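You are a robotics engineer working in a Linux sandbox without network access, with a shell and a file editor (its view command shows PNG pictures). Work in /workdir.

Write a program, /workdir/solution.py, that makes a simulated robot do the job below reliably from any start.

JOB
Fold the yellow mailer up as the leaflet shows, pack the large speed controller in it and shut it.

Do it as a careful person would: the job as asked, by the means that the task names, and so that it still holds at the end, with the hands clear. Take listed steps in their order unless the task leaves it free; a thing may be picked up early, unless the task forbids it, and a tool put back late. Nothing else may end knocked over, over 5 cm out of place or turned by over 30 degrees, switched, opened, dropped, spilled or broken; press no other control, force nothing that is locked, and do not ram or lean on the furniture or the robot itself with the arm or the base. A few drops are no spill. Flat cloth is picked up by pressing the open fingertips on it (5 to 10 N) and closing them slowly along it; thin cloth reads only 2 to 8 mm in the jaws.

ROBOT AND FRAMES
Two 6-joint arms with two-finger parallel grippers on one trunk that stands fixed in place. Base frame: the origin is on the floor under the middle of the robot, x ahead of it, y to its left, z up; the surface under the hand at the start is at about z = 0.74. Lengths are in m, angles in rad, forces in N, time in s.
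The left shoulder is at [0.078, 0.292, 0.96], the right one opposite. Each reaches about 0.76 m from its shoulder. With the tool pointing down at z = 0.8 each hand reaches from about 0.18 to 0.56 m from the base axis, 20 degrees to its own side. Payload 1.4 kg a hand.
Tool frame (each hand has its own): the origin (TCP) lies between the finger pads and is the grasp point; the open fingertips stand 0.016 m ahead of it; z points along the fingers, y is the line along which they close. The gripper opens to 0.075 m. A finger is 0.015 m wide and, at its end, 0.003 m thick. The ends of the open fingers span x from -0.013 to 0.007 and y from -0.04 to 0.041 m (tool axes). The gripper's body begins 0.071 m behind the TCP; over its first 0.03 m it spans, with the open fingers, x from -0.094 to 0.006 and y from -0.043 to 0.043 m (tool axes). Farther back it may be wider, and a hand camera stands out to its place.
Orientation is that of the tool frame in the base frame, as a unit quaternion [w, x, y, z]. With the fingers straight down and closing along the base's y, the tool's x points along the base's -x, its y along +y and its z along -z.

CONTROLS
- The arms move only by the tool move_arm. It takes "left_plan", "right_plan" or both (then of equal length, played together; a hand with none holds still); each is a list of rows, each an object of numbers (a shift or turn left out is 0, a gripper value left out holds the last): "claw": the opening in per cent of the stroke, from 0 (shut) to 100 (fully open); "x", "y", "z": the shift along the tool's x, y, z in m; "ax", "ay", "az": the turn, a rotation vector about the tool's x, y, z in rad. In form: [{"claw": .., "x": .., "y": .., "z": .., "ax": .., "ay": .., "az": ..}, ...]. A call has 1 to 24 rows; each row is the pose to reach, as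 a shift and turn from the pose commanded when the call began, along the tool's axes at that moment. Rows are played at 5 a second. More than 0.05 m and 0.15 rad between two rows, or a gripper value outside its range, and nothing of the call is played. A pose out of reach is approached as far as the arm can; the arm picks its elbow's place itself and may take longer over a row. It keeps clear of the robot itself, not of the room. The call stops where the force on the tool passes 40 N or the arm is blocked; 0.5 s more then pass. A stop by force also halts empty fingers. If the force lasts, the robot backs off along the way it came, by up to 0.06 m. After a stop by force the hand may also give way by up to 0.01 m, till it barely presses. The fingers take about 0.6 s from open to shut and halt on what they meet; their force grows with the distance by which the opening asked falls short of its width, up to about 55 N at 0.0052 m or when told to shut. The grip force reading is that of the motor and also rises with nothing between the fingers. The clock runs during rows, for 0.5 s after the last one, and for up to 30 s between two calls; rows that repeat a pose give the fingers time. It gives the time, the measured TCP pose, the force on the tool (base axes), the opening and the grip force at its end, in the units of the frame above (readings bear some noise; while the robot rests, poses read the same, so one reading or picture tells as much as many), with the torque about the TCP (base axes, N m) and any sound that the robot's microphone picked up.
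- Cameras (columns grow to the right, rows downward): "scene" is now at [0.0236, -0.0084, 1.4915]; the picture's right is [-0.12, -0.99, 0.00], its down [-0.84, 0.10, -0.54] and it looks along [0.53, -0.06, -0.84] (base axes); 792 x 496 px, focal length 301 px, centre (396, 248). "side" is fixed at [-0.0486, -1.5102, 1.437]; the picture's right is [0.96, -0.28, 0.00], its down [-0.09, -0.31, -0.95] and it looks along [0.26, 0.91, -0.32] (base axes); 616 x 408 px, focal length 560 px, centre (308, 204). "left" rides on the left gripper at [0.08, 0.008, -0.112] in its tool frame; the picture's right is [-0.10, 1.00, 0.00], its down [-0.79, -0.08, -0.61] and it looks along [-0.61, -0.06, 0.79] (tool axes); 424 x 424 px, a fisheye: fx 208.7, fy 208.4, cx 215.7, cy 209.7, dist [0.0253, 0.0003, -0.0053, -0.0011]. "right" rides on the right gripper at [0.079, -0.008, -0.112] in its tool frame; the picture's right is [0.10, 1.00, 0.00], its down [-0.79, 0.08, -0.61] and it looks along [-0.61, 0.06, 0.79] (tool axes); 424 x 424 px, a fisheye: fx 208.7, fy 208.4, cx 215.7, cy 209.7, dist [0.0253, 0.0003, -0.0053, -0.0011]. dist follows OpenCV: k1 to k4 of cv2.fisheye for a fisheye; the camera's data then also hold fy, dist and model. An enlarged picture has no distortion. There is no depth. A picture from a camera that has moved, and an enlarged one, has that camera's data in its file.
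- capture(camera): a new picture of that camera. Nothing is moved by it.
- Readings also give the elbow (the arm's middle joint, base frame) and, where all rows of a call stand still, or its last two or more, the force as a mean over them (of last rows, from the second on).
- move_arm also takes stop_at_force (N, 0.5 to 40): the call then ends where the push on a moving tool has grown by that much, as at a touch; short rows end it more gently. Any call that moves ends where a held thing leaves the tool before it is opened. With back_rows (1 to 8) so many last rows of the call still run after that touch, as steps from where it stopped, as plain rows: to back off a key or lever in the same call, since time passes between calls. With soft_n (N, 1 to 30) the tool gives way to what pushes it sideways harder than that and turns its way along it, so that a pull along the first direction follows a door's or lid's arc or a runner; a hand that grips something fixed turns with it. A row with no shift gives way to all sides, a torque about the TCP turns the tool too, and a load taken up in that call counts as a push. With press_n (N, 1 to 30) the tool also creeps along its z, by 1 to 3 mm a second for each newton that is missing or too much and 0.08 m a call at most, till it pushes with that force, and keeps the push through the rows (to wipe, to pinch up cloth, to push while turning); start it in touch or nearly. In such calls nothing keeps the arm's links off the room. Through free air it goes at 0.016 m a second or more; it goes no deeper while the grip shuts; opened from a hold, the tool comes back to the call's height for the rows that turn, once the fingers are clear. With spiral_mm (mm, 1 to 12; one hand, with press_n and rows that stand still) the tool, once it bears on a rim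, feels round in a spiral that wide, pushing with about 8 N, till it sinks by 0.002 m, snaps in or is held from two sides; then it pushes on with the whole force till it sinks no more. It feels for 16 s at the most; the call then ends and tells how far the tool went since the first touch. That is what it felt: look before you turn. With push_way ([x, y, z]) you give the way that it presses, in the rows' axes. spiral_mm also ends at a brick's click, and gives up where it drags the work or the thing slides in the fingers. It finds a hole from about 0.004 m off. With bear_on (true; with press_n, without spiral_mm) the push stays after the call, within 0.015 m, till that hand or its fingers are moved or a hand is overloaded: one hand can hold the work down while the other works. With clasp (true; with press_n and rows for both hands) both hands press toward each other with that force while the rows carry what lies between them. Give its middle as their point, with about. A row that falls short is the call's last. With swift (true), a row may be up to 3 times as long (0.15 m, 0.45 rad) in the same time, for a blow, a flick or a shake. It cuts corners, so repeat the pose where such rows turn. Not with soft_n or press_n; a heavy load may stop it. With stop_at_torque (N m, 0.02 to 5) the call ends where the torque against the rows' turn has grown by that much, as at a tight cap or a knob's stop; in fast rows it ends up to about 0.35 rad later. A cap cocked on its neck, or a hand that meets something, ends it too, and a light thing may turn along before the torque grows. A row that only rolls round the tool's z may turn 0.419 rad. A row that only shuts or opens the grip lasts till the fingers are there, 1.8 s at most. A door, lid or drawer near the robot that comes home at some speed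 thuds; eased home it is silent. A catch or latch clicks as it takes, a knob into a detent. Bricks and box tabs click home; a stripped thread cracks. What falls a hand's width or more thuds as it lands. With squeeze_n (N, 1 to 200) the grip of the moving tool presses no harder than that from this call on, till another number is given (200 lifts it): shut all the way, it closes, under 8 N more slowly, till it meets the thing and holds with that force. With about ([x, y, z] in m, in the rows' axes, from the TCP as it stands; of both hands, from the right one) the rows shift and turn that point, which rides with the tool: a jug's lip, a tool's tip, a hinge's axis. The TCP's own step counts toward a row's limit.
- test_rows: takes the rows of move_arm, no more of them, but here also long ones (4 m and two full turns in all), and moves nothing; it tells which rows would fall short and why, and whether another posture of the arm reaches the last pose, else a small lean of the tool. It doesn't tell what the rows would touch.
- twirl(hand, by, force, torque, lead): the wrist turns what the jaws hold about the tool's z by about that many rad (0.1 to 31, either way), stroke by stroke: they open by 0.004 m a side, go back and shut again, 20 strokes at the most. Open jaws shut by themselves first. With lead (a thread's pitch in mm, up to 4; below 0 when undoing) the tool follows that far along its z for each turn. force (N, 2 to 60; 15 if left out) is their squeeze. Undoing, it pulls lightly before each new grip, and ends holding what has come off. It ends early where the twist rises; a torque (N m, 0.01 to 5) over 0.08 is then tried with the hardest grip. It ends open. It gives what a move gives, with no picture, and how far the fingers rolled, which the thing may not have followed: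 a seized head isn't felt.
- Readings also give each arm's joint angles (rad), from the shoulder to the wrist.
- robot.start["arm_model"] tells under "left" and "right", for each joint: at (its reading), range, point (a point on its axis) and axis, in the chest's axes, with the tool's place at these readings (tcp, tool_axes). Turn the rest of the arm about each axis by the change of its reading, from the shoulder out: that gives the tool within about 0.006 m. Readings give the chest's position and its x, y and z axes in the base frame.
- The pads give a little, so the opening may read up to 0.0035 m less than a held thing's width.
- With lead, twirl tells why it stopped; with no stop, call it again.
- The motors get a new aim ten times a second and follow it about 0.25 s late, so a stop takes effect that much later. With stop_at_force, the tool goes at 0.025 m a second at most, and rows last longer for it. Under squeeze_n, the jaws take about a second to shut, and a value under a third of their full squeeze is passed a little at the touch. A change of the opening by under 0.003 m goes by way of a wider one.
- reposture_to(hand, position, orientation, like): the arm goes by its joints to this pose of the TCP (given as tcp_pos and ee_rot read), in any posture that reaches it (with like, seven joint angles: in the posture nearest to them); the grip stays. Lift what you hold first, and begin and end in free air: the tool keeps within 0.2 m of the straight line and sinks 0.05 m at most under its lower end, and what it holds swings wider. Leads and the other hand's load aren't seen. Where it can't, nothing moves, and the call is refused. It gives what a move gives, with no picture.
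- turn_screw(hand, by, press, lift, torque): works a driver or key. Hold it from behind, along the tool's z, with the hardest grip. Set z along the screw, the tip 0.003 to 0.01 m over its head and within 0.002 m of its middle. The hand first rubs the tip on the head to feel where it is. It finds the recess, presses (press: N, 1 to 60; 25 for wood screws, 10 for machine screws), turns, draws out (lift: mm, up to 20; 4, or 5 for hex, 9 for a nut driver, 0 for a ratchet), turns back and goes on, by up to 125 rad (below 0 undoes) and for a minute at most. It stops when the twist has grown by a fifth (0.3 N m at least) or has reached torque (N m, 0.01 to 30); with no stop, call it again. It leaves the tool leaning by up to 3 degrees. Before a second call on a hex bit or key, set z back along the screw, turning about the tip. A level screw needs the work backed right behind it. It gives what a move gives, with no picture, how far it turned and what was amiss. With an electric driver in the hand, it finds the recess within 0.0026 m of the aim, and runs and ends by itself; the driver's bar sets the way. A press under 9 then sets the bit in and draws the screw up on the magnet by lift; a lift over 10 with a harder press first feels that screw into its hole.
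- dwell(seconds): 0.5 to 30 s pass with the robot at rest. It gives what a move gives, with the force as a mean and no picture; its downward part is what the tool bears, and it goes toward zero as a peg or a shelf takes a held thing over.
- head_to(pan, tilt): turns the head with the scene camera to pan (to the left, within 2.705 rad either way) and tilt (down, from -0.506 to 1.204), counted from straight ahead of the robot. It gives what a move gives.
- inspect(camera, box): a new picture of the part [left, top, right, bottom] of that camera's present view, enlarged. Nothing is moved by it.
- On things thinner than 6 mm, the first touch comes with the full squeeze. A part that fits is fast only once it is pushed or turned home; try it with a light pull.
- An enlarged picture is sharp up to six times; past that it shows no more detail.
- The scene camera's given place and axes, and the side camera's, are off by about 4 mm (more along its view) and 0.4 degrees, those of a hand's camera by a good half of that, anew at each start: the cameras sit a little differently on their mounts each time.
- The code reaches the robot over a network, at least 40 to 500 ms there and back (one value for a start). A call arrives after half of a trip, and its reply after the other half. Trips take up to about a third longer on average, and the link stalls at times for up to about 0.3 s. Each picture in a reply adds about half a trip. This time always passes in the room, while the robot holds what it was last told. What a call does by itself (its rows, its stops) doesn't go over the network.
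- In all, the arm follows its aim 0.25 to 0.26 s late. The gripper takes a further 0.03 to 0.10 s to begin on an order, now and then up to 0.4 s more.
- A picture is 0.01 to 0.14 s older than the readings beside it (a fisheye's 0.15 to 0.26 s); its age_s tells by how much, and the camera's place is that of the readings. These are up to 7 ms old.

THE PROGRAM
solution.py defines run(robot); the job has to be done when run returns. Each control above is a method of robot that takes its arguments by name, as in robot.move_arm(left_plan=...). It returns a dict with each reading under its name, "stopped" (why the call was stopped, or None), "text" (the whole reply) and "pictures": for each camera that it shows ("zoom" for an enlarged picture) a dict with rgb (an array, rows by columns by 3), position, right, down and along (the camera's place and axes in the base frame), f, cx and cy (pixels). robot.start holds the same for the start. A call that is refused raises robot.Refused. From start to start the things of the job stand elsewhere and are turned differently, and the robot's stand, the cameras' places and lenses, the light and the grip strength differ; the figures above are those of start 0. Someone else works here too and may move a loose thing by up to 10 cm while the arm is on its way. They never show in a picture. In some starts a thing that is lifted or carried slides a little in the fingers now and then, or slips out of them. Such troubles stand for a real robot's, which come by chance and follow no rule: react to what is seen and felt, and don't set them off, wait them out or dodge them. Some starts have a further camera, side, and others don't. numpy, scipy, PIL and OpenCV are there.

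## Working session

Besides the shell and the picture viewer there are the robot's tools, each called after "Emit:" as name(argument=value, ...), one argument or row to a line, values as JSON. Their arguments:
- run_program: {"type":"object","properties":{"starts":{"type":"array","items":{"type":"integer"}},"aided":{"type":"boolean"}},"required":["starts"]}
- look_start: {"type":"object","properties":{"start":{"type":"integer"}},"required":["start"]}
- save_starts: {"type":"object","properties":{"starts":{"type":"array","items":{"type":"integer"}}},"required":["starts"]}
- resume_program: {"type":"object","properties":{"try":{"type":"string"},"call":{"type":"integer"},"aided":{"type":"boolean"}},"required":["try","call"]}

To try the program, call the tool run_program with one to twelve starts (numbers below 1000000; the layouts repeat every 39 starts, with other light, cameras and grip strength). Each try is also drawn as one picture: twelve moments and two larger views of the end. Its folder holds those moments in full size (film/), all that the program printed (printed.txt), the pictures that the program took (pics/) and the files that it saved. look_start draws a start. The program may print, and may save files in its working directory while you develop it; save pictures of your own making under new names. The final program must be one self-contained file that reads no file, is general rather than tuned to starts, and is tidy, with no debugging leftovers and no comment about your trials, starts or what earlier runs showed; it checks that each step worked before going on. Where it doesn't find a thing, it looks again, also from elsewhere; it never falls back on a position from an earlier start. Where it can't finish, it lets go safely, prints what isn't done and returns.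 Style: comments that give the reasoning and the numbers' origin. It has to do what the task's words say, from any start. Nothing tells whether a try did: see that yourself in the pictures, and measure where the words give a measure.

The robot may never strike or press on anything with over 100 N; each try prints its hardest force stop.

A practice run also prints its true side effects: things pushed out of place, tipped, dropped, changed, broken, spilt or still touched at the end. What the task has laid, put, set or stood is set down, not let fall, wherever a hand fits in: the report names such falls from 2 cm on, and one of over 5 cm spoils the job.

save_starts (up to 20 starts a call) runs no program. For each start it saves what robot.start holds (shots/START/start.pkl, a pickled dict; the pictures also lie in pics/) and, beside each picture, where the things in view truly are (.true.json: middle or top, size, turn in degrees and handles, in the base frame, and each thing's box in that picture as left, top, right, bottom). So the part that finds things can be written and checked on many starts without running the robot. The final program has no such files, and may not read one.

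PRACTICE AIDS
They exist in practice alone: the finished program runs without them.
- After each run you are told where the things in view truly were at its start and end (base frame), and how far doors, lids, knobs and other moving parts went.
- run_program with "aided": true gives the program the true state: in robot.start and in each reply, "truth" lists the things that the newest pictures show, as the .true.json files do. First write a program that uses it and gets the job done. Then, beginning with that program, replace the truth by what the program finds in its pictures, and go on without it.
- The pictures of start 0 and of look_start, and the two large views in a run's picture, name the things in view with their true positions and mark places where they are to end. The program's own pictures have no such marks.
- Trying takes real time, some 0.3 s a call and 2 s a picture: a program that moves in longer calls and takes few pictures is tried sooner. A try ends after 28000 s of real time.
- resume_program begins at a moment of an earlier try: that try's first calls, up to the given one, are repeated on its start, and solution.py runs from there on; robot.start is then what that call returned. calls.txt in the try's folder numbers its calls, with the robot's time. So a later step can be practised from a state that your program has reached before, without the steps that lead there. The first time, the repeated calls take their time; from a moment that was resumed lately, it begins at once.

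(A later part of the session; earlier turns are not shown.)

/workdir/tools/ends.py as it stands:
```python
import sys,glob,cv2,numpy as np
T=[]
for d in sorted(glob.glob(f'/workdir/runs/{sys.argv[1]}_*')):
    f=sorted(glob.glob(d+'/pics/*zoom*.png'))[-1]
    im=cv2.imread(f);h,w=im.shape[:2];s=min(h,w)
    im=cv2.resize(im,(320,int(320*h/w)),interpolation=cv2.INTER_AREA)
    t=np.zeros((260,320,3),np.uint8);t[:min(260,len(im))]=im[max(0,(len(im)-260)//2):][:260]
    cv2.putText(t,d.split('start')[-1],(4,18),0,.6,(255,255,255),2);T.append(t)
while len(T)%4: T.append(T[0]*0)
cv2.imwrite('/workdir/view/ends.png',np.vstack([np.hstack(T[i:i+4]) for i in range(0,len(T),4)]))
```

View /workdir/view/a.png

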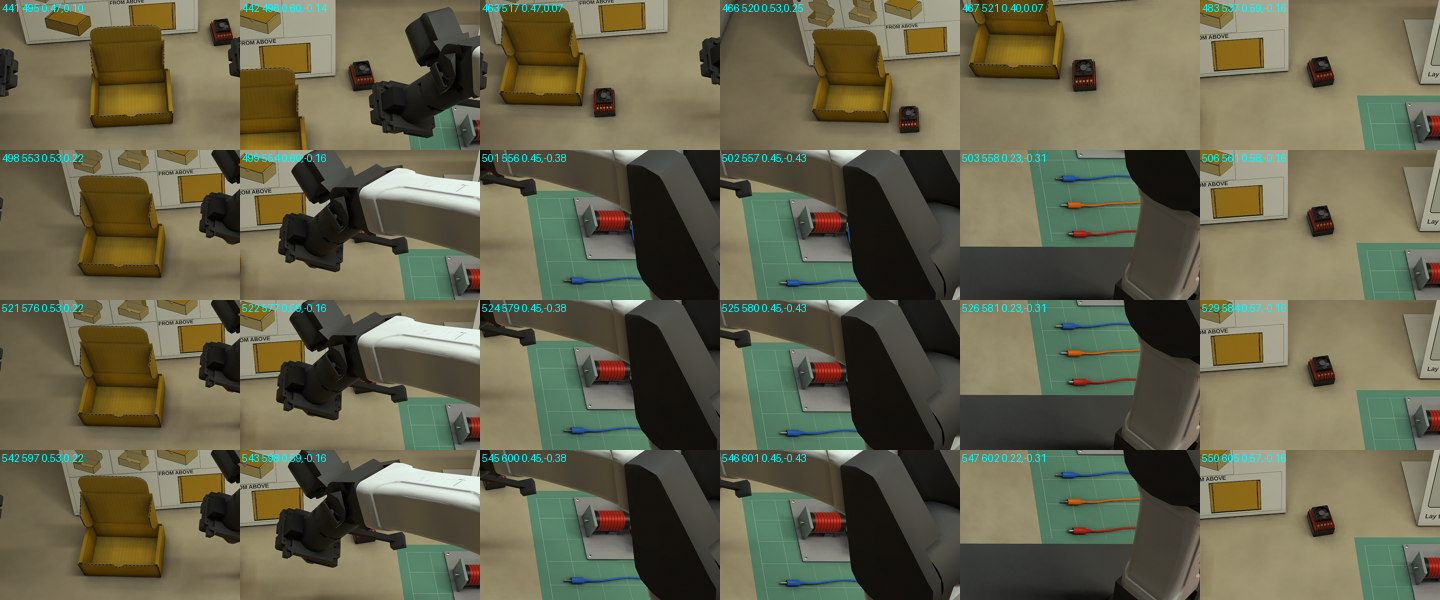

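```bash
cd /workdir && sed -n 441,464p runs/124_start2676/calls.txt | tr '\n' ';'; ls runs/124_start2676/film; ls runs/124_start2676/pics | grep png | awk -F_ '$1>495 && $1<518'; grep -h -A12 "pick_controller.*w4[0-9]" runs/123_start2137/detail.txt | tail -11 | cut -c1-150
```

```text
441 1036.5 s inspect;442 1039.4 s inspect;443 1043.7 s move_arm;444 1043.9 s capture;445 1045.8 s move_arm;446 1047.2 s move_arm;447 1048.7 s move_arm;448 1051.2 s move_arm;449 1053.0 s move_arm;450 1055.4 s move_arm;451 1058.9 s move_arm;452 1062.3 s move_arm;453 1063.8 s move_arm;454 1065.2 s move_arm;455 1066.7 s move_arm;456 1069.4 s move_arm;457 1071.6 s move_arm;458 1073.1 s move_arm;459 1074.1 s move_arm;460 1076.6 s move_arm;461 1079.9 s move_arm;462 1084.2 s move_arm;463 1084.4 s inspect;464 1088.7 s move_arm;00_0s.png
01_43s.png
02_91s.png
03_197s.png
04_313s.png
05_482s.png
06_622s.png
07_702s.png
08_866s.png
09_1089s.png
10_1197s.png
11_1250s.png
496_zoom.png
498_right.png
517_zoom.png
```

```bash
cd /workdir && grep -h "pick_controller\|set_controller\|step:18[5-7]" runs/123_start2137/detail.txt | tail -14 | cut -c1-130; cat > solution.py <<'E'
import numpy as np,cv2
def run(robot):
    s=robot.start
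    print({k:s[k] for k in s if k.startswith('right_') and 'elbow' not in k and 'joint' not in k},s['stopped'])
    ims=[]
    for c in('scene','right','side'):
        try: r=robot.capture(camera=c)
        except Exception as e: continue
        im=np.asarray(r['pictures'][c]['rgb']);ims.append(cv2.resize(im,None,fx=400/im.shape[0],fy=400/im.shape[0]))
        print([(t['name'],t['centre'],t['yaw'],t.get('tilt')) for t in r['truth'] if t['name'] in('yellow mailer','large speed controller')])
    cv2.imwrite('snap.jpg',np.hstack(ims)[...,::-1])
E
```

```text
446 pick_controller:1299 lag[ 0 -1 -2] R[174.4,163.6,47.8]f[-2,5,0]w75 g0 m[-3,-3,1] 0 t0 
447 pick_controller:1299 lag[ 1 -1 -2] R[175.6,163.0,47.9]f[0,0,-1]w75 g0 m[-3,-3,1] 0 t0 
448 pick_controller:1299 lag[ 0 -2 -2] R[174.7,162.6,48.4]f[0,1,-2]w75 g0 m[-3,-3,1] 0 t0 
449 pick_controller:1300 lag[0 0 0] R[174.6,164.4,10.3]f[0,0,2]w75 g0 m[-3,-3,1] 0 t0 
451 pick_controller:1307 lag[ 2 -6 -9] R[176.7,158.4,19.4]f[0,0,-4]w58 g34 m[-3,-3,1] 0 t0 
453 step:1860 lag[ 2 -3 -4] R[1.8,-6.6,67.9]f[4,-4,1]w58 g34 m[-3,-3,1] 0 t0 
454 step:1861 lag[ 3 -3 -5] R[2.8,-7.2,67.0]f[0,1,-3]w58 g34 m[-3,-3,1] 0 t0 
455 step:1861 lag[ 3 -2 -3] R[3.3,-5.5,68.8]f[0,0,-3]w58 g34 m[-3,-3,1] 0 t0 
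456 step:1861 lag[ 2 -1 -3] R[1.8,-5.3,69.1]f[-1,0,-3]w58 g34 m[-3,-3,1] 0 t0 
457 set_controller_down:1311 lag[ 3 -3 -4] R[3.1,-7.4,18.6]f[1,-1,0]w58 g34 m[-3,-3,1] 0 t0 
458 set_controller_down:1312 lag[ 0 -2  1] R[-0.2,-6.1,13.7]f[-1,1,4]w58 g34 m[-3,-3,1] 0 t0 
459 set_controller_down:1316 lag[ 0 -2  0] R[0.3,-5.5,12.6]f[4,-3,0]w57 g57 m[-3,-3,1] 0 t0 
461 set_controller_down:1318 lag[-2  3  3] R[-2.4,-1.2,81.3]f[0,0,-2]w75 g0 m[-3,-3,1] 0 t0 
462 step:1863 lag[-2  0  1] R[148.2,-69.5,101.4]f[-3,2,0]w60 g0 m[-3,-3,1] 0 t0 
```

Emit:
resume_program(
  try="124_start2676",
  call=452,
  aided=true,
)

```text
start 2676: the program ran to its end; ended at 1063 s after 3 calls; force stops 0; side effects: return controller is still touched; picture: runs/125_start2676/film.png
truly, at the start (base frame, m): yellow mailer middle [0.271, 0.124, 0.741], turned -72.0 degrees; large speed controller middle [0.338, -0.135, 0.758], turned -155.0 degrees; yellow mailer inside top [0.275, 0.125, 0.743], turned -72.0 degrees; yellow mailer right inner wall middle [0.324, -0.036, 0.741], turned to -0.0 degrees (shut 90.0, open 0.0); yellow mailer right wall top middle [0.315, -0.009, 0.741], turned to -0.0 degrees (shut 90.0, open 0.0); yellow mailer left back ear middle [0.311, 0.245, 0.741], turned to 0.0 degrees (shut 90.0, open 0.0); yellow mailer back wall middle [0.345, 0.149, 0.741], turned to -0.0 degrees (shut 90.0, open 0.0); yellow mailer right front ear middle [0.231, 0.003, 0.741], turned to -0.0 degrees (shut 90.0, open 0.0); yellow mailer right outer wall middle [0.306, 0.02, 0.741], turned to -0.0 degrees (shut 90.0, open 0.0); yellow mailer left lid wing middle [0.39, 0.259, 0.741], turned to 0.0 degrees (shut 90.0, open 0.0); yellow mailer lid middle [0.418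, 0.173, 0.741], turned to -0.0 degrees (shut 90.0, open 0.0); yellow mailer left outer wall middle [0.236, 0.228, 0.741], turned to -0.0 degrees (shut 90.0, open 0.0); yellow mailer left wall top middle [0.227, 0.257, 0.741], turned to -0.0 degrees (shut 90.0, open 0.0); yellow mailer right back ear middle [0.376, 0.051, 0.741], turned to 0.0 degrees (shut 90.0, open 0.0); yellow mailer left inner wall middle [0.218, 0.284, 0.741], turned to -0.0 degrees (shut 90.0, open 0.0); yellow mailer tuck flap middle [0.487, 0.196, 0.741], turned to -0.0 degrees (shut 90.0, open 0.0)
truly, at the end (base frame, m): yellow mailer middle [0.439, 0.185, 0.741], turned -92.0 degrees; large speed controller middle [0.4, 0.076, 0.812], turned -176.0 degrees; yellow mailer inside top [0.443, 0.185, 0.743], turned -92.0 degrees; yellow mailer right wall top middle [0.436, 0.105, 0.795], turned to 86.1 degrees (shut 90.0, open 0.0); yellow mailer right front ear middle [0.407, 0.106, 0.766], turned to 89.4 degrees (shut 90.0, open 0.0); yellow mailer right outer wall middle [0.436, 0.101, 0.768], turned to 89.5 degrees (shut 90.0, open 0.0); yellow mailer right inner wall middle [0.436, 0.109, 0.769], turned to 93.1 degrees (shut 90.0, open 0.0); yellow mailer right lid wing middle [0.474, 0.113, 0.846], turned to 94.2 degrees (shut 90.0, open 0.0); yellow mailer right back ear middle [0.467, 0.104, 0.768], turned to 89.4 degrees (shut 90.0, open 0.0); yellow mailer left wall top middle [0.442, 0.265, 0.795], turned to 85.3 degrees (shut 90.0, open 0.0); yellow mailer left front ear middle [0.413, 0.266, 0.766], turned to 89.4 degrees (shut 90.0, open 0.0); yellow mailer front wall middle [0.388, 0.187, 0.768], turned to 90.4 degrees (shut 90.0, open 0.0); yellow mailer left lid wing middle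 [0.48, 0.254, 0.846], turned to 94.4 degrees (shut 90.0, open 0.0); yellow mailer left outer wall middle [0.442, 0.268, 0.768], turned to 89.5 degrees (shut 90.0, open 0.0); yellow mailer left inner wall middle [0.442, 0.261, 0.769], turned to 93.9 degrees (shut 90.0, open 0.0); yellow mailer lid middle [0.496, 0.183, 0.844], turned to 1.2 degrees (shut 90.0, open 0.0)
truly, parts that move: yellow mailer right inner wall turns from 90 (shut) to 0 (open) degrees: -0 at the start, -0.4 to 108.3 on the way, 93.1 at the end; yellow mailer right wall top turns from 90 (shut) to 0 (open) degrees: -0 at the start, -3.6 to 98.6 on the way, 86.1 at the end; yellow mailer left back ear turns from 90 (shut) to 0 (open) degrees: 0 at the start, -44.3 to 156.5 on the way, 89.4 at the end; yellow mailer back wall turns from 90 (shut) to 0 (open) degrees: -0 at the start, -0 to 152.7 on the way, 86.5 at the end; yellow mailer right front ear turns from 90 (shut) to 0 (open) degrees: -0 at the start, -27.7 to 150.2 on the way, 89.4 at the end; yellow mailer right outer wall turns from 90 (shut) to 0 (open) degrees: -0 at the start, -1.5 to 90.5 on the way, 89.5 at the end; yellow mailer left lid wing turns from 90 (shut) to 0 (open) degrees: 0 at the start, 0 to 165.4 on the way, 94.4 at the end; yellow mailer lid turns from 90 (shut) to 0 (open) degrees: -0 at the start, -3.4 to 7.9 on the way, 1.2 at the end
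{'right_tcp_pos': [0.3845, 0.0848, 0.8389], 'right_ee_rot': [0.272, -0.019, 0.961, 0.052], 'right_contact_force': [-4.5, -4.2, 3.2], 'right_torque': [-0.03, -0.08, -0.04], 'right_width': 0.0413, 'right_grasp_force': 30.4} None
[('yellow mailer', [0.439, 0.185, 0.741], -92.0, 0), ('large speed controller', [0.4, 0.076, 0.812], -176.0, 1)]
[('yellow mailer', [0.439, 0.185, 0.741], -92.0, 0), ('large speed controller', [0.4, 0.076, 0.812], -176.0, 1)]
[('yellow mailer', [0.439, 0.185, 0.741], -92.0, 0), ('large speed controller', [0.4, 0.076, 0.812], -176.0, 1)]
```

```bash
cd /workdir && cat src/*.py > solution.py && wc -l src/*.py && ls runs | tail -20 && python3 tools/ends.py 124
```

```text
   431 src/10_core.py
   218 src/20_vision.py
   210 src/30_mailer.py
   100 src/35_table.py
   469 src/40_job.py
   627 src/50_steps.py
    11 src/60_run.py
  2066 total
123_start2113
123_start2118
123_start2124
123_start2126
123_start2133
123_start2137
123_start2143
124_start2340
124_start2382
124_start2424
124_start2466
124_start2508
124_start2550
124_start2592
124_start2634
124_start2676
124_start2718
124_start2760
124_start2802
125_start2676
```

View /workdir/runs/125_start2676/snap.jpg

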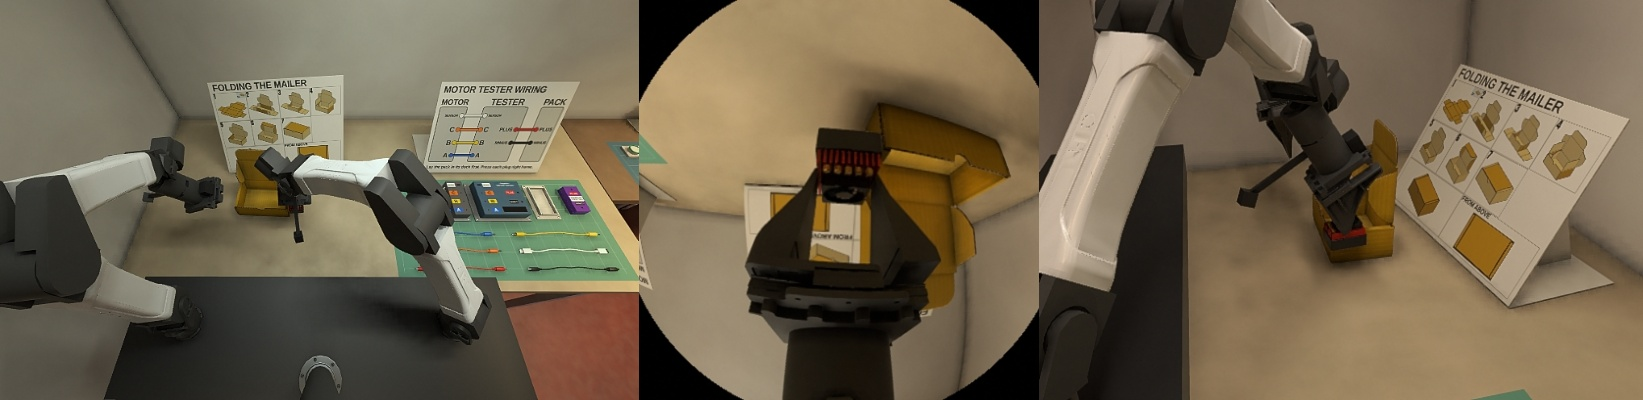

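```bash
cd /workdir && cat src/40_job.py
```

```text
# ---------------------------------------------------------------- looking and plain moves

def hand(bearing, outward=0, backward=0):
    """A hand's axes in the mailer's frame.

    It points down with its camera toward bearing (degrees from x: 270 is toward the robot, 360
    outward); then its body leans by so many degrees toward x and toward y.  The fingers are
    straight on the camera's side and widen by 94 mm on the other, so that side needs room.
    """
    return rot(np.radians([-backward, outward, 0])) @ turn(Z, bearing) @ np.diag([1.0, -1, -1])


def angles(name, low, high):
    """Choices for one fold, for Bench.see."""
    return [{name: angle} for angle in range(low, high + 1, 3)]


class Bench(Motion):
    """Knows where things are, and how to put the hands on them."""

    def __init__(self, robot):
        super().__init__(robot)
        self.scene = self.table = self.place = self.controller = None
        self.scene_error = np.zeros(6)
        self.bad_grasps = 0
        self.folds = dict.fromkeys(PANELS, 0.0)

    def overview(self):
        self.scene = Picture(self.robot.capture(camera="scene")["pictures"]["scene"])
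        self.scene.nudge(self.scene_error)
        return self.scene

    def close_up(self, points, margin):
        """An enlarged scene picture that holds these base-frame points."""
        pixels = self.scene.project(points)
        low = np.clip(pixels.min(axis=0) - margin, 0, self.scene.size - 20)
        high = np.clip(pixels.max(axis=0) + margin, low + 20, self.scene.size)
        reply = self.robot.inspect(camera="scene", box=[int(v) for v in (*low, *high)])
        picture = Picture(reply["pictures"]["zoom"])
        picture.nudge(self.scene_error)
        return picture

    def hand_picture(self, h):
        picture = Picture(self.robot.capture(camera=h)["pictures"][h])
        picture.p, picture.R = self.arms[h].camera_pose()
        return picture

    def spot_mailer(self):
        """The mailer's rough place, anywhere on the table."""
        return match_silhouette(self.overview(), is_yellow, panel_corners(self.folds), MIDDLE,
                                range(-180, 180, 3), 480, 5)[1]

    def find_blank(self):
        """Find the flat blank, and correct the scene camera by it."""
        self.scene_error = np.zeros(6)
        place = self.spot_mailer()
        picture = self.close_up(place.to_base(RIM_POINTS), 12)
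        p, R = picture.p, picture.R
        place, share = fit_blank(picture, place, (30, 15, 6, 3), free_camera=True)
        if share < 0.3:
            raise Failed("the flat mailer is not to be seen")
        self.place, self.scene_error = place, np.r_[picture.p - p, rotvec(picture.R @ R.T)]

    def find_controller(self):
        """Find the controller anywhere on the table; if need be, with the hands elsewhere."""
        def guesses():
            for aside in (None, 0.52, 0.3):
                if aside:
                    self.park(aside=aside)
                if self.controller:
                    yield self.controller
                yield from spot_controller(self.overview())
        for rough in guesses():
            picture = self.close_up(rough.to_base(CONTROLLER), 45)
            self.controller = fit_controller(picture, rough, 40)
            if self.controller:
                return
        raise Failed("the speed controller is not to be seen")

    def see(self, *choices):
        """Measure the mailer's place and folds; each of choices lists folds to pick from."""
        corners = np.vstack([np.vstack(panel_corners({**self.folds, **choice}))
                             for choice in [{}] + sum(choices, [])[::5]])
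        # A crease that has never been bent stays flat; a bent one is slack by some degrees.
        doubts = {name: 8 if abs(angle) > 2 else 1 for name, angle in self.folds.items()}
        doubts["floor"] = 3 if 2 < self.folds["back"] < 70 else 0.1
        for aside in (None, 0.38, 0.52):
            if aside:
                self.park(aside=aside)
                self.place = self.spot_mailer()
            picture = self.close_up(self.place.to_base(corners), 20)
            view = fit_mailer(picture, self.place, {**self.folds, "floor": 0}, doubts, choices)
            if view.share_found() > 0.4:
                self.place, self.folds = view.place, view.folds
                return
        raise Failed("the mailer is not to be seen as it should be")

    def calibrate(self, h, count):
        """Learn an arm's errors from what its camera sees of the flat blank in varied poses."""
        arm = self.arms[h]
        arm.sightings = []
        # Over the blank, or as near to it as this arm comes with ease.
        y = min(self.place.y, 0.16) if h == "right" else np.clip(self.place.y, 0.03, 0.25)
        over = Place(np.clip(self.place.x, 0.32, 0.39), y, -90)
        for x, y, z, bearing, outward, backward in (
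                (0, 60, 130, 290, 0, 0), (30, 20, 110, 340, 35, 0), (-20, 80, 90, 270, 10, -20),
                (60, 0, 90, 300, 40, 10), (0, 30, 80, 360, 0, 10), (80, 60, 90, 320, 20, -25),
                (20, 60, 80, 250, 30, 0), (0, 20, 70, 310, 10, 0), (100, 0, 80, 270, 0, -10)):
            goal = self.at(h, (x, y, z), hand(bearing, outward, backward), place=over)
            if len(arm.sightings) < count and self.reach(goal) is not None:
                self.swing(goal)
                picture = self.hand_picture(h)
                reaches = (35, 25, 14, 7, 3, 3) if len(arm.sightings) < 2 else (10, 5, 3, 3)
                if fit_camera(picture, self.place, reaches) > 100:
                    arm.learn(picture.p, picture.R)
        self.park(h)

    def at(self, h, p, R, gap=0, push=(0, 0, 0), finger=None, place=None):
        """A goal in the mailer's frame, given as for the right hand and mirrored for the left.

        With finger, p is not between the fingertips but on the one that lies that way.
        """
        if finger is not None:
            p = p - R[:, 1] * np.sign(R[:, 1] @ finger) * gap / 2
        place, mirror = place or self.place, np.array([SIDE[h], 1, 1])
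        R = mirror[:, None] * R * [1, SIDE[h], 1]
        return Goal(h, place.to_base(mirror * p), place.R @ R, gap, place.R @ (mirror * push))

    def tips(self, h, finger=(0, 0, 0)):
        """Where a hand's fingertips are, or one of them, in the terms of at."""
        (p, R), mirror = self.arms[h].pose(), np.array([SIDE[h], 1, 1])
        across = R[:, 1] @ self.place.R * mirror
        return (self.place.to_own(p) * mirror
                + across * np.sign(across @ finger) * self.arms[h].width / 2)

    def beside(self, goal, shift):
        """A goal without force, shifted from this one in the terms of at."""
        return goal.but(self.place.R @ np.multiply(shift, [SIDE[goal.hand], 1, 1]), push=(0, 0, 0))

    def park(self, *hands, aside=0.38):
        """Take the hands out of the scene camera's way; a wall stands just beyond the left one."""
        self.swing(*(Goal(h, [0.28, min(-SIDE[h] * aside, 0.38), 0.98], hand(180, -8))
                     for h in hands or HANDS))

    def ready(self, *hands):
        """Hold the hands beside the mailer, clear of its raised lid and of the view on it."""
        self.swing(*(self.at(h, (230, -30, 120), hand(360, 25, -10)) for h in hands or HANDS))

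    def press(self, force, *goals, above=45, within=5):
        """Set hands down from above, gently, and then bear down with force."""
        self.swing(*(goal.but(above * Z) for goal in goals))
        self.move(70, *(goal.but(7 * Z) for goal in goals), free=True)
        self.settle(*(goal.hand for goal in goals), within=within)
        self.move(15, *([goal.but(push=-part * force * Z) for part in (0, 0.5, 1)]
                        for goal in goals))

    def lift(self, *hands, by=50):
        """Ease off, then rise."""
        goals = [self.arms[h].goal for h in hands]
        self.move(70, *([goal.but(push=goal.push * part) for part in (0.6, 0.3, 0.1, 0)]
                        + [self.beside(goal, by * Z)] for goal in goals))

    def work(self, speed, path, brace=0.6):
        """Move one hand while the other, bearing on the mailer, takes up its sideways push."""
        held = self.arms[OTHER[path[0].hand]].goal
        self.move(speed, path,
                  [held.but(push=[*-brace * goal.push[:2], held.push[2]]) for goal in path])

    def back_off(self):
        """After trouble: set down what is carried, let go, and draw the hands up and aside."""
        self.options = {}
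        with suppress(Failed):
            self.ramp({h: (arm.reading, arm.gap) for h, arm in self.arms.items()})
        self.options = {"squeeze_n": 200}
        for h, arm in sorted(self.arms.items(), key=lambda item: -item[1].pose()[0][2]):
            now = Goal(h, *arm.pose(), arm.gap)
            if self.carrying and arm.width > 30:
                self.carrying = False
                now = now.but(p=[*now.p[:2], TABLE + 12 * MM])
                self.options["stop_at_force"] = 12
                with suppress(Failed):
                    self.move(25, now)
            gap = min(STROKE, arm.width + 45) if arm.width > 1.5 else 0
            back = -now.R[:, 2]
            for way in (90 * back, 30 * back + 50 * Z, 60 * Z, 50 * (X + Z), 30 * back, 0 * Z):
                with suppress(Failed):
                    self.move(60, [now.but(gap=gap), now.but(way, gap=gap)])
                    break
        self.carrying = False
        self.ready() if self.folds["back"] > 20 else self.park()

    def ensure(self, what, done, step, look, tries=3):
        """Do a step and look at the outcome, again if need be, till it is done."""
        trouble = "it did not stay so"
        for _ in range(tries):
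            if done():
                return
            try:
                step()
            except (Failed, self.robot.Refused) as error:
                trouble = error
                self.back_off()
            look()
        if not done():
            raise Failed(f"could not {what}: {trouble}")


# ---------------------------------------------------------------- making room

# Places on the flat blank (mm) where a fingertip has card all round, by the length of the panel.
# A panel rubs on the table at its corners: the longer it is, the worse one finger turns it.
SPOTS = [(np.array([side * x, y, 6]), length) for length, xs, ys in (
    (48, [100], (-75, 75)), (90, [92], [160]), (100, (110, 167), (-24, 0, 24)),
    (160, (18, 55), (-78, -25, 25, 78, 130, 180))) for side, x, y in product((-1, 1), xs, ys)]
# Round the mailer, the hands and their cameras come lower than the controller's top in here.
ELBOW_ROOM = np.array([(0, -200, 0), (380, -200, 0), (380, 60, 0), (300, 110, 0), (0, 110, 0)])
# Corners of a hand's body and camera (mm, from the fingertips, in the tool's axes).
HAND_CORNERS = np.array([(x, side * y, z) for side in (-1, 1) for x, y, z in
                         ((6, 63, -78), (-94, 63, -78), (100, 20, -120), (80, 20, -152))])

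# Grips on the controller: the fingertips' place from its middle toward the hand's camera and
# their height (mm), and by how many degrees the hand comes askew.  The usual grip is low on its
# base, and the wide side of the fingers covers its middle.  At full stretch the grip is higher,
# to keep the camera off the table, and deeper, so that closing fingers turn the controller square.
GRIP = (9, 10, 0)
FAR_GRIPS = [(along, 20, askew) for along in (-10, -2) for askew in (0, -15, 15)]


class Mover(Bench):
    """Slides the mailer and carries the controller."""

    def reach_low(self, goal, room):
        """Joints for a goal by the table, if the hand can come down to it clear of the deck.

        The arms stand on a deck that reaches to z = 0.89 m, and the robot keeps its hands
        ahead of x = 0.18 m there.  It judges that by its readings, so this does too.
        """
        q = self.reach(goal)
        if q is None or self.reach(goal.but(65 * Z)) is None:
            return None
        p, R = self.arms[goal.hand].chain(q)[:2]
        x, _, z = (p + HAND_CORNERS * MM @ R.T).T
        return q if np.all((x > 0.18 + room * MM) | (z > 0.92)) else None

    def slide_path(self, h, places, longest):
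        """Goals that take a fingertip along with the blank, from the best spot that allows it."""
        def drawback(option):
            return np.linalg.norm(middle.to_base(option[0]) - ideal) / MM + 0.5 * option[1]
        middle = places[len(places) // 2]
        # Far apart and on either side of the card's middle, the hands turn it most surely.
        ideal = middle.origin - SIDE[h] * 0.125 * Y
        for spot, length in sorted(SPOTS, key=drawback):
            points = [place.to_base(spot) for place in places]
            # For each degree that it turns the card, a finger may creep ahead by 0.3 to 0.8 mm.
            crept = spot + ((0.1 + length / 230) * abs(wrap(places[-1].yaw - places[0].yaw))
                            * unit(places[0].to_own(points[1]) - spot))
            if (length > longest or cv2.pointPolygonTest(OUTLINE, tuple(crept[:2]), True) < 7
                    or not all(x > self.table.near + 0.025 and SIDE[h] * (place.y - y) > 0.06
                               for (x, y, _), place in zip(points, places))):
                continue
            # A hand that pushes its fingers ahead can jam like a door wedge: with the card's
            # friction of up to 0.7, it does so at a wedging of 1.4.
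            best, least = None, 1.15
            for away, roll, lean in product((4, 16, -8, -20), (90, 60), (35, 44)):
                R = turn(Z, -90) @ hand(270 + roll * SIDE[h], lean * SIDE[h], away)
                path, worst = [Goal(h, p, R) for p in points], 0.6
                for goal, way in zip(path, unit(np.gradient(points, axis=0))):
                    q = self.reach_low(goal, 20)
                    worst = np.inf if q is None else max(worst, self.arms[h].wedging(q, way))
                    if worst >= least:
                        break
                else:
                    best, least = path, worst
            if best:
                return best
        return None

    def slide_blank(self, route):
        """Slide the flat blank as far along its route as the hands reach in one stroke."""
        for longest, fewest in ((100, min(3, len(route))), (160, 2)):
            for count in range(min(len(route), 7), fewest - 1, -1):
                paths = [self.slide_path(h, route[:count], longest) for h in HANDS]
                if all(paths):
                    return self.slide(paths, route[count - 1])
        raise Failed("the hands do not reach the mailer")

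    def slide(self, paths, end):
        """Press on the card with both hands, and take it along their paths to the place end.

        Fingers grip card twice as well as card grips the table, so it follows them.
        """
        self.press(7, *(path[0] for path in paths))
        arms = self.arms.values()
        aims = [arm.pose()[0] + path[-1].p - path[0].p for arm, path in zip(arms, paths)]
        ways = [unit(np.gradient([goal.p for goal in path], axis=0)) for path in paths]
        self.move(40, *([goal.but(push=4 * way - 7 * Z) for goal, way in zip(*both)]
                        for both in zip(paths, ways)))
        for _ in range(2):      # the soft arms stop short, by 6 mm for each newton that they lack
            lags = [(aim - arm.pose()[0]) * [1, 1, 0] / MM for arm, aim in zip(arms, aims)]
            if np.abs(lags).max() > 3:
                self.move(40, *(arm.goal.but(push=arm.goal.push + np.clip(lag / 7, -1.5, 1.5))
                                for arm, lag in zip(arms, lags)))
        self.lift(*HANDS)
        self.place = end

    def grasps(self, place, leans, quarters=range(4)):
        """Goals for the open right hand round the controller at place, the handiest first."""
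        toward_foot = self.arms["right"].points[0] - place.origin
        home = np.degrees(np.arctan2(toward_foot[1], toward_foot[0]))
        options = []
        for lean, quarter in product(leans, quarters):
            way = turn(Z, place.yaw + 90 * quarter)
            awkward = (abs(wrap(place.yaw + 90 * quarter - home)) + 2 * abs(lean - 30)
                       + 30 * (quarter % 2))
            for rank, (along, height, askew) in enumerate(FAR_GRIPS if lean > 45 else [GRIP]):
                goal = Goal("right", place.origin + way @ [along * MM, 0, height * MM],
                            turn(Z, askew) @ way @ hand(0, lean), STROKE)
                if self.reach_low(goal, 5) is not None:
                    options.append((awkward + 30 * rank, lean, goal))
        return [option[1:] for option in sorted(options, key=lambda option: option[0])]

    def pick_controller(self, leans):
        """Grip the controller and lift it clear of the table; gives the hand's lean."""
        options = self.grasps(self.controller, leans)
        if not options:
            raise Failed("the speed controller is out of reach")
        lean, goal = options[self.bad_grasps % len(options)]
        self.swing(goal.but(65 * Z))
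        # It may have been moved meanwhile, so the hand's own camera has the last word.
        seen = fit_controller(self.hand_picture("right"), self.controller, 25)
        if not seen:
            raise Failed("the speed controller is no longer where it was")
        self.bad_grasps += 1    # till it holds; so a grasp that fails is not simply repeated
        change = turn(Z, wrap(2 * (seen.yaw - self.controller.yaw)) / 2)
        goal = goal.but(p=seen.origin + change @ (goal.p - self.controller.origin),
                        R=change @ goal.R)
        self.move(60, goal.but(40 * Z), free=True)
        self.settle("right")
        self.move(35, goal)
        if self.arms["right"].pose()[0][2] > goal.p[2] + 8 * MM:
            raise Failed("a finger came down on something")
        self.grip("right", 0, squeeze_n=35)
        if not 38 < self.arms["right"].width < 62:      # it is 46 mm wide and 58 mm long
            raise Failed("the fingers missed the speed controller")
        self.carrying, self.bad_grasps = True, 0
        self.move(40, goal.but(18 * Z, gap=0))
        return lean

    def set_controller_down(self, goal):
        self.move(40, goal.but(10 * Z, gap=0))
        self.move(15, [goal.but(gap=0), goal.but(gap=0, push=-4 * Z)])
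        self.carrying, self.controller = False, Place(*goal.p[:2])
        gap = min(STROKE, self.arms["right"].width + 18)
        self.options = {"squeeze_n": 200}
        self.move(15, goal.but(gap=0))
        self.grip("right", gap)
        self.move(60, goal.but(65 * Z, gap=gap))

    def clearance(self, route, stations):
        """For each cell of the table, how far (mm) it is from the card's way and the work."""
        parts = [place.to_base(part) for place in route for part in panel_corners({})]
        needed = self.table.mask(parts + [place.to_base(ELBOW_ROOM) for place in stations])
        return cv2.distanceTransform(1 - needed, cv2.DIST_L2, 5) * Table.CELL

    def clear_controller(self, route, stations):
        """Set the controller aside if it is in the way, or awkward to pack from where it lies."""
        clearance = self.clearance(route, stations)
        free = cv2.distanceTransform(np.uint8(~self.table.taken), cv2.DIST_L2, 5) * Table.CELL

        def best_spot(lean):
            """The hand's goal on the clearest free spot in reach; 40 mm clear all corners."""
            room, spots = np.minimum(clearance, free)[::3, ::3], self.table.grid[::3, ::3]
            far = np.linalg.norm((spots - self.arms["right"].points[0])[..., :2], axis=-1)
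            handy = (far > 0.25) & (far < 0.46 + 0.2 * np.sin(np.radians(lean)))
            merit = np.minimum(room, 55) - 50 * np.linalg.norm(spots - [0.5, -0.1, TABLE], axis=-1)
            handy &= np.minimum(free, self.clearance([self.place], []))[::3, ::3] > 45
            for x, y, _ in spots[handy][np.argsort(-merit[handy])[:100]]:
                for _, goal in self.grasps(Place(x, y, 190), [lean], [0]):
                    return goal
            raise Failed("there is no free spot in reach")

        def is_aside():
            cell = np.linalg.norm(self.table.grid - self.controller.origin, axis=-1).argmin()
            return self.grasps(self.controller, [30]) and (
                clearance.flat[cell] > 40
                or self.controller.near(Place(*best_spot(30).p[:2]), 25, 180))

        def set_aside():
            goal = best_spot(self.pick_controller([30, 15, 0, -15, -30, -36, -42, 42, 54]))
            self.move(80, goal.but(18 * Z, gap=0))
            self.set_controller_down(goal)
            self.park("right")
        self.ensure("set the speed controller aside", is_aside, set_aside, self.find_controller, 6)

    def survey(self):
        """Find the blank, the controller and the room on the table; look round if need be."""
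        self.park()
        for pan in (0, 0.4, -0.4):
            self.robot.head_to(pan=pan, tilt=1.05)
            with suppress(Failed):
                self.find_blank()
                self.find_controller()
                self.table = Table(self.scene, self.place, self.controller)
                return
        raise Failed("could not find the flat mailer and the speed controller")

    def stations(self):
        """Where to lay the mailer for its back wall, for its front wall, and for the rest.

        Both hands reach all of it when its lid points away from the robot and it lies a little
        to the left; the fingers need 215 mm of bare table beside its middle.
        """
        y = max(0.065, self.table.right + 0.215)
        behind = np.array([(x, 290 if x < 0 else 270, 0) for x in range(-180, 71, 10)])
        farthest = 0.36 + self.table.room_behind(Place(0.36, y, -90).to_base(behind))
        back = max(np.clip(farthest, 0.285, 0.35), self.table.near + 0.055)
        # The hand that pries the front wall is clear of the deck and within reach between
        # 0.33 and 0.41 m, and its outer finger must be well on the table or well off its edge.
        front = max(0.35, self.table.near + 0.122)
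        if front > 0.39:
            front = self.table.near + 0.072
        # At the back ear, the right hand's camera comes low down as far as 320 mm from the middle,
        # and a motor stands on the mat, 105 mm from its edge.
        rest = Place(0.395, max(y, self.table.right + 0.225), -87)
        return Place(back, y, -90), Place(front, y, -90), rest

    def lay_out(self, station, later):
        """Bring the flat blank to its station, and calibrate both arms on it."""
        def stroke():
            route = self.table.route(self.place, station)
            self.clear_controller(route, [station, *later])
            self.slide_blank(route)
            self.park()

        def look():
            self.find_blank()
            self.find_controller()
        for h in HANDS:
            self.calibrate(h, 4)
        for _ in range(3):
            self.ensure("slide the mailer into reach", lambda: self.place.near(station, 10, 4),
                        stroke, look, 12)
            self.clear_controller([station], [station, *later])
            for h in HANDS:
                self.calibrate(h, 9)
            before = self.place
            self.see()
            if self.place.near(before, 3, 1) and all(len(arm.sightings) >= 5
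                                                     for arm in self.arms.values()):
                return
            look()
        raise Failed("could not calibrate the hands on the flat mailer")

    def shift(self, station):
        """Slide the partly folded mailer by its side walls, which still lie flat."""
        def stroke():
            slacks.pop(0)
            # This far out, the hands miss the raised lid's wings; they lean the way they go.
            # Their cameras are turned toward the robot, to pass in front of the motor on the mat.
            R = hand(322, 37, 14) if station.x > self.place.x else hand(338, 35, -2)
            self.slide([[self.at(h, (167, -10, 6), R, place=place)
                         for place in (self.place, station)] for h in HANDS], station)
            self.ready()
        # If two strokes don't get it there (mm, degrees), the hands still reach it a little off.
        slacks = [(10, 3.5)] * 2 + [(16, 6)] * 3
        self.ensure("slide the mailer on", lambda: self.place.near(station, *slacks[0]),
                    stroke, self.see, len(slacks) - 1)
```

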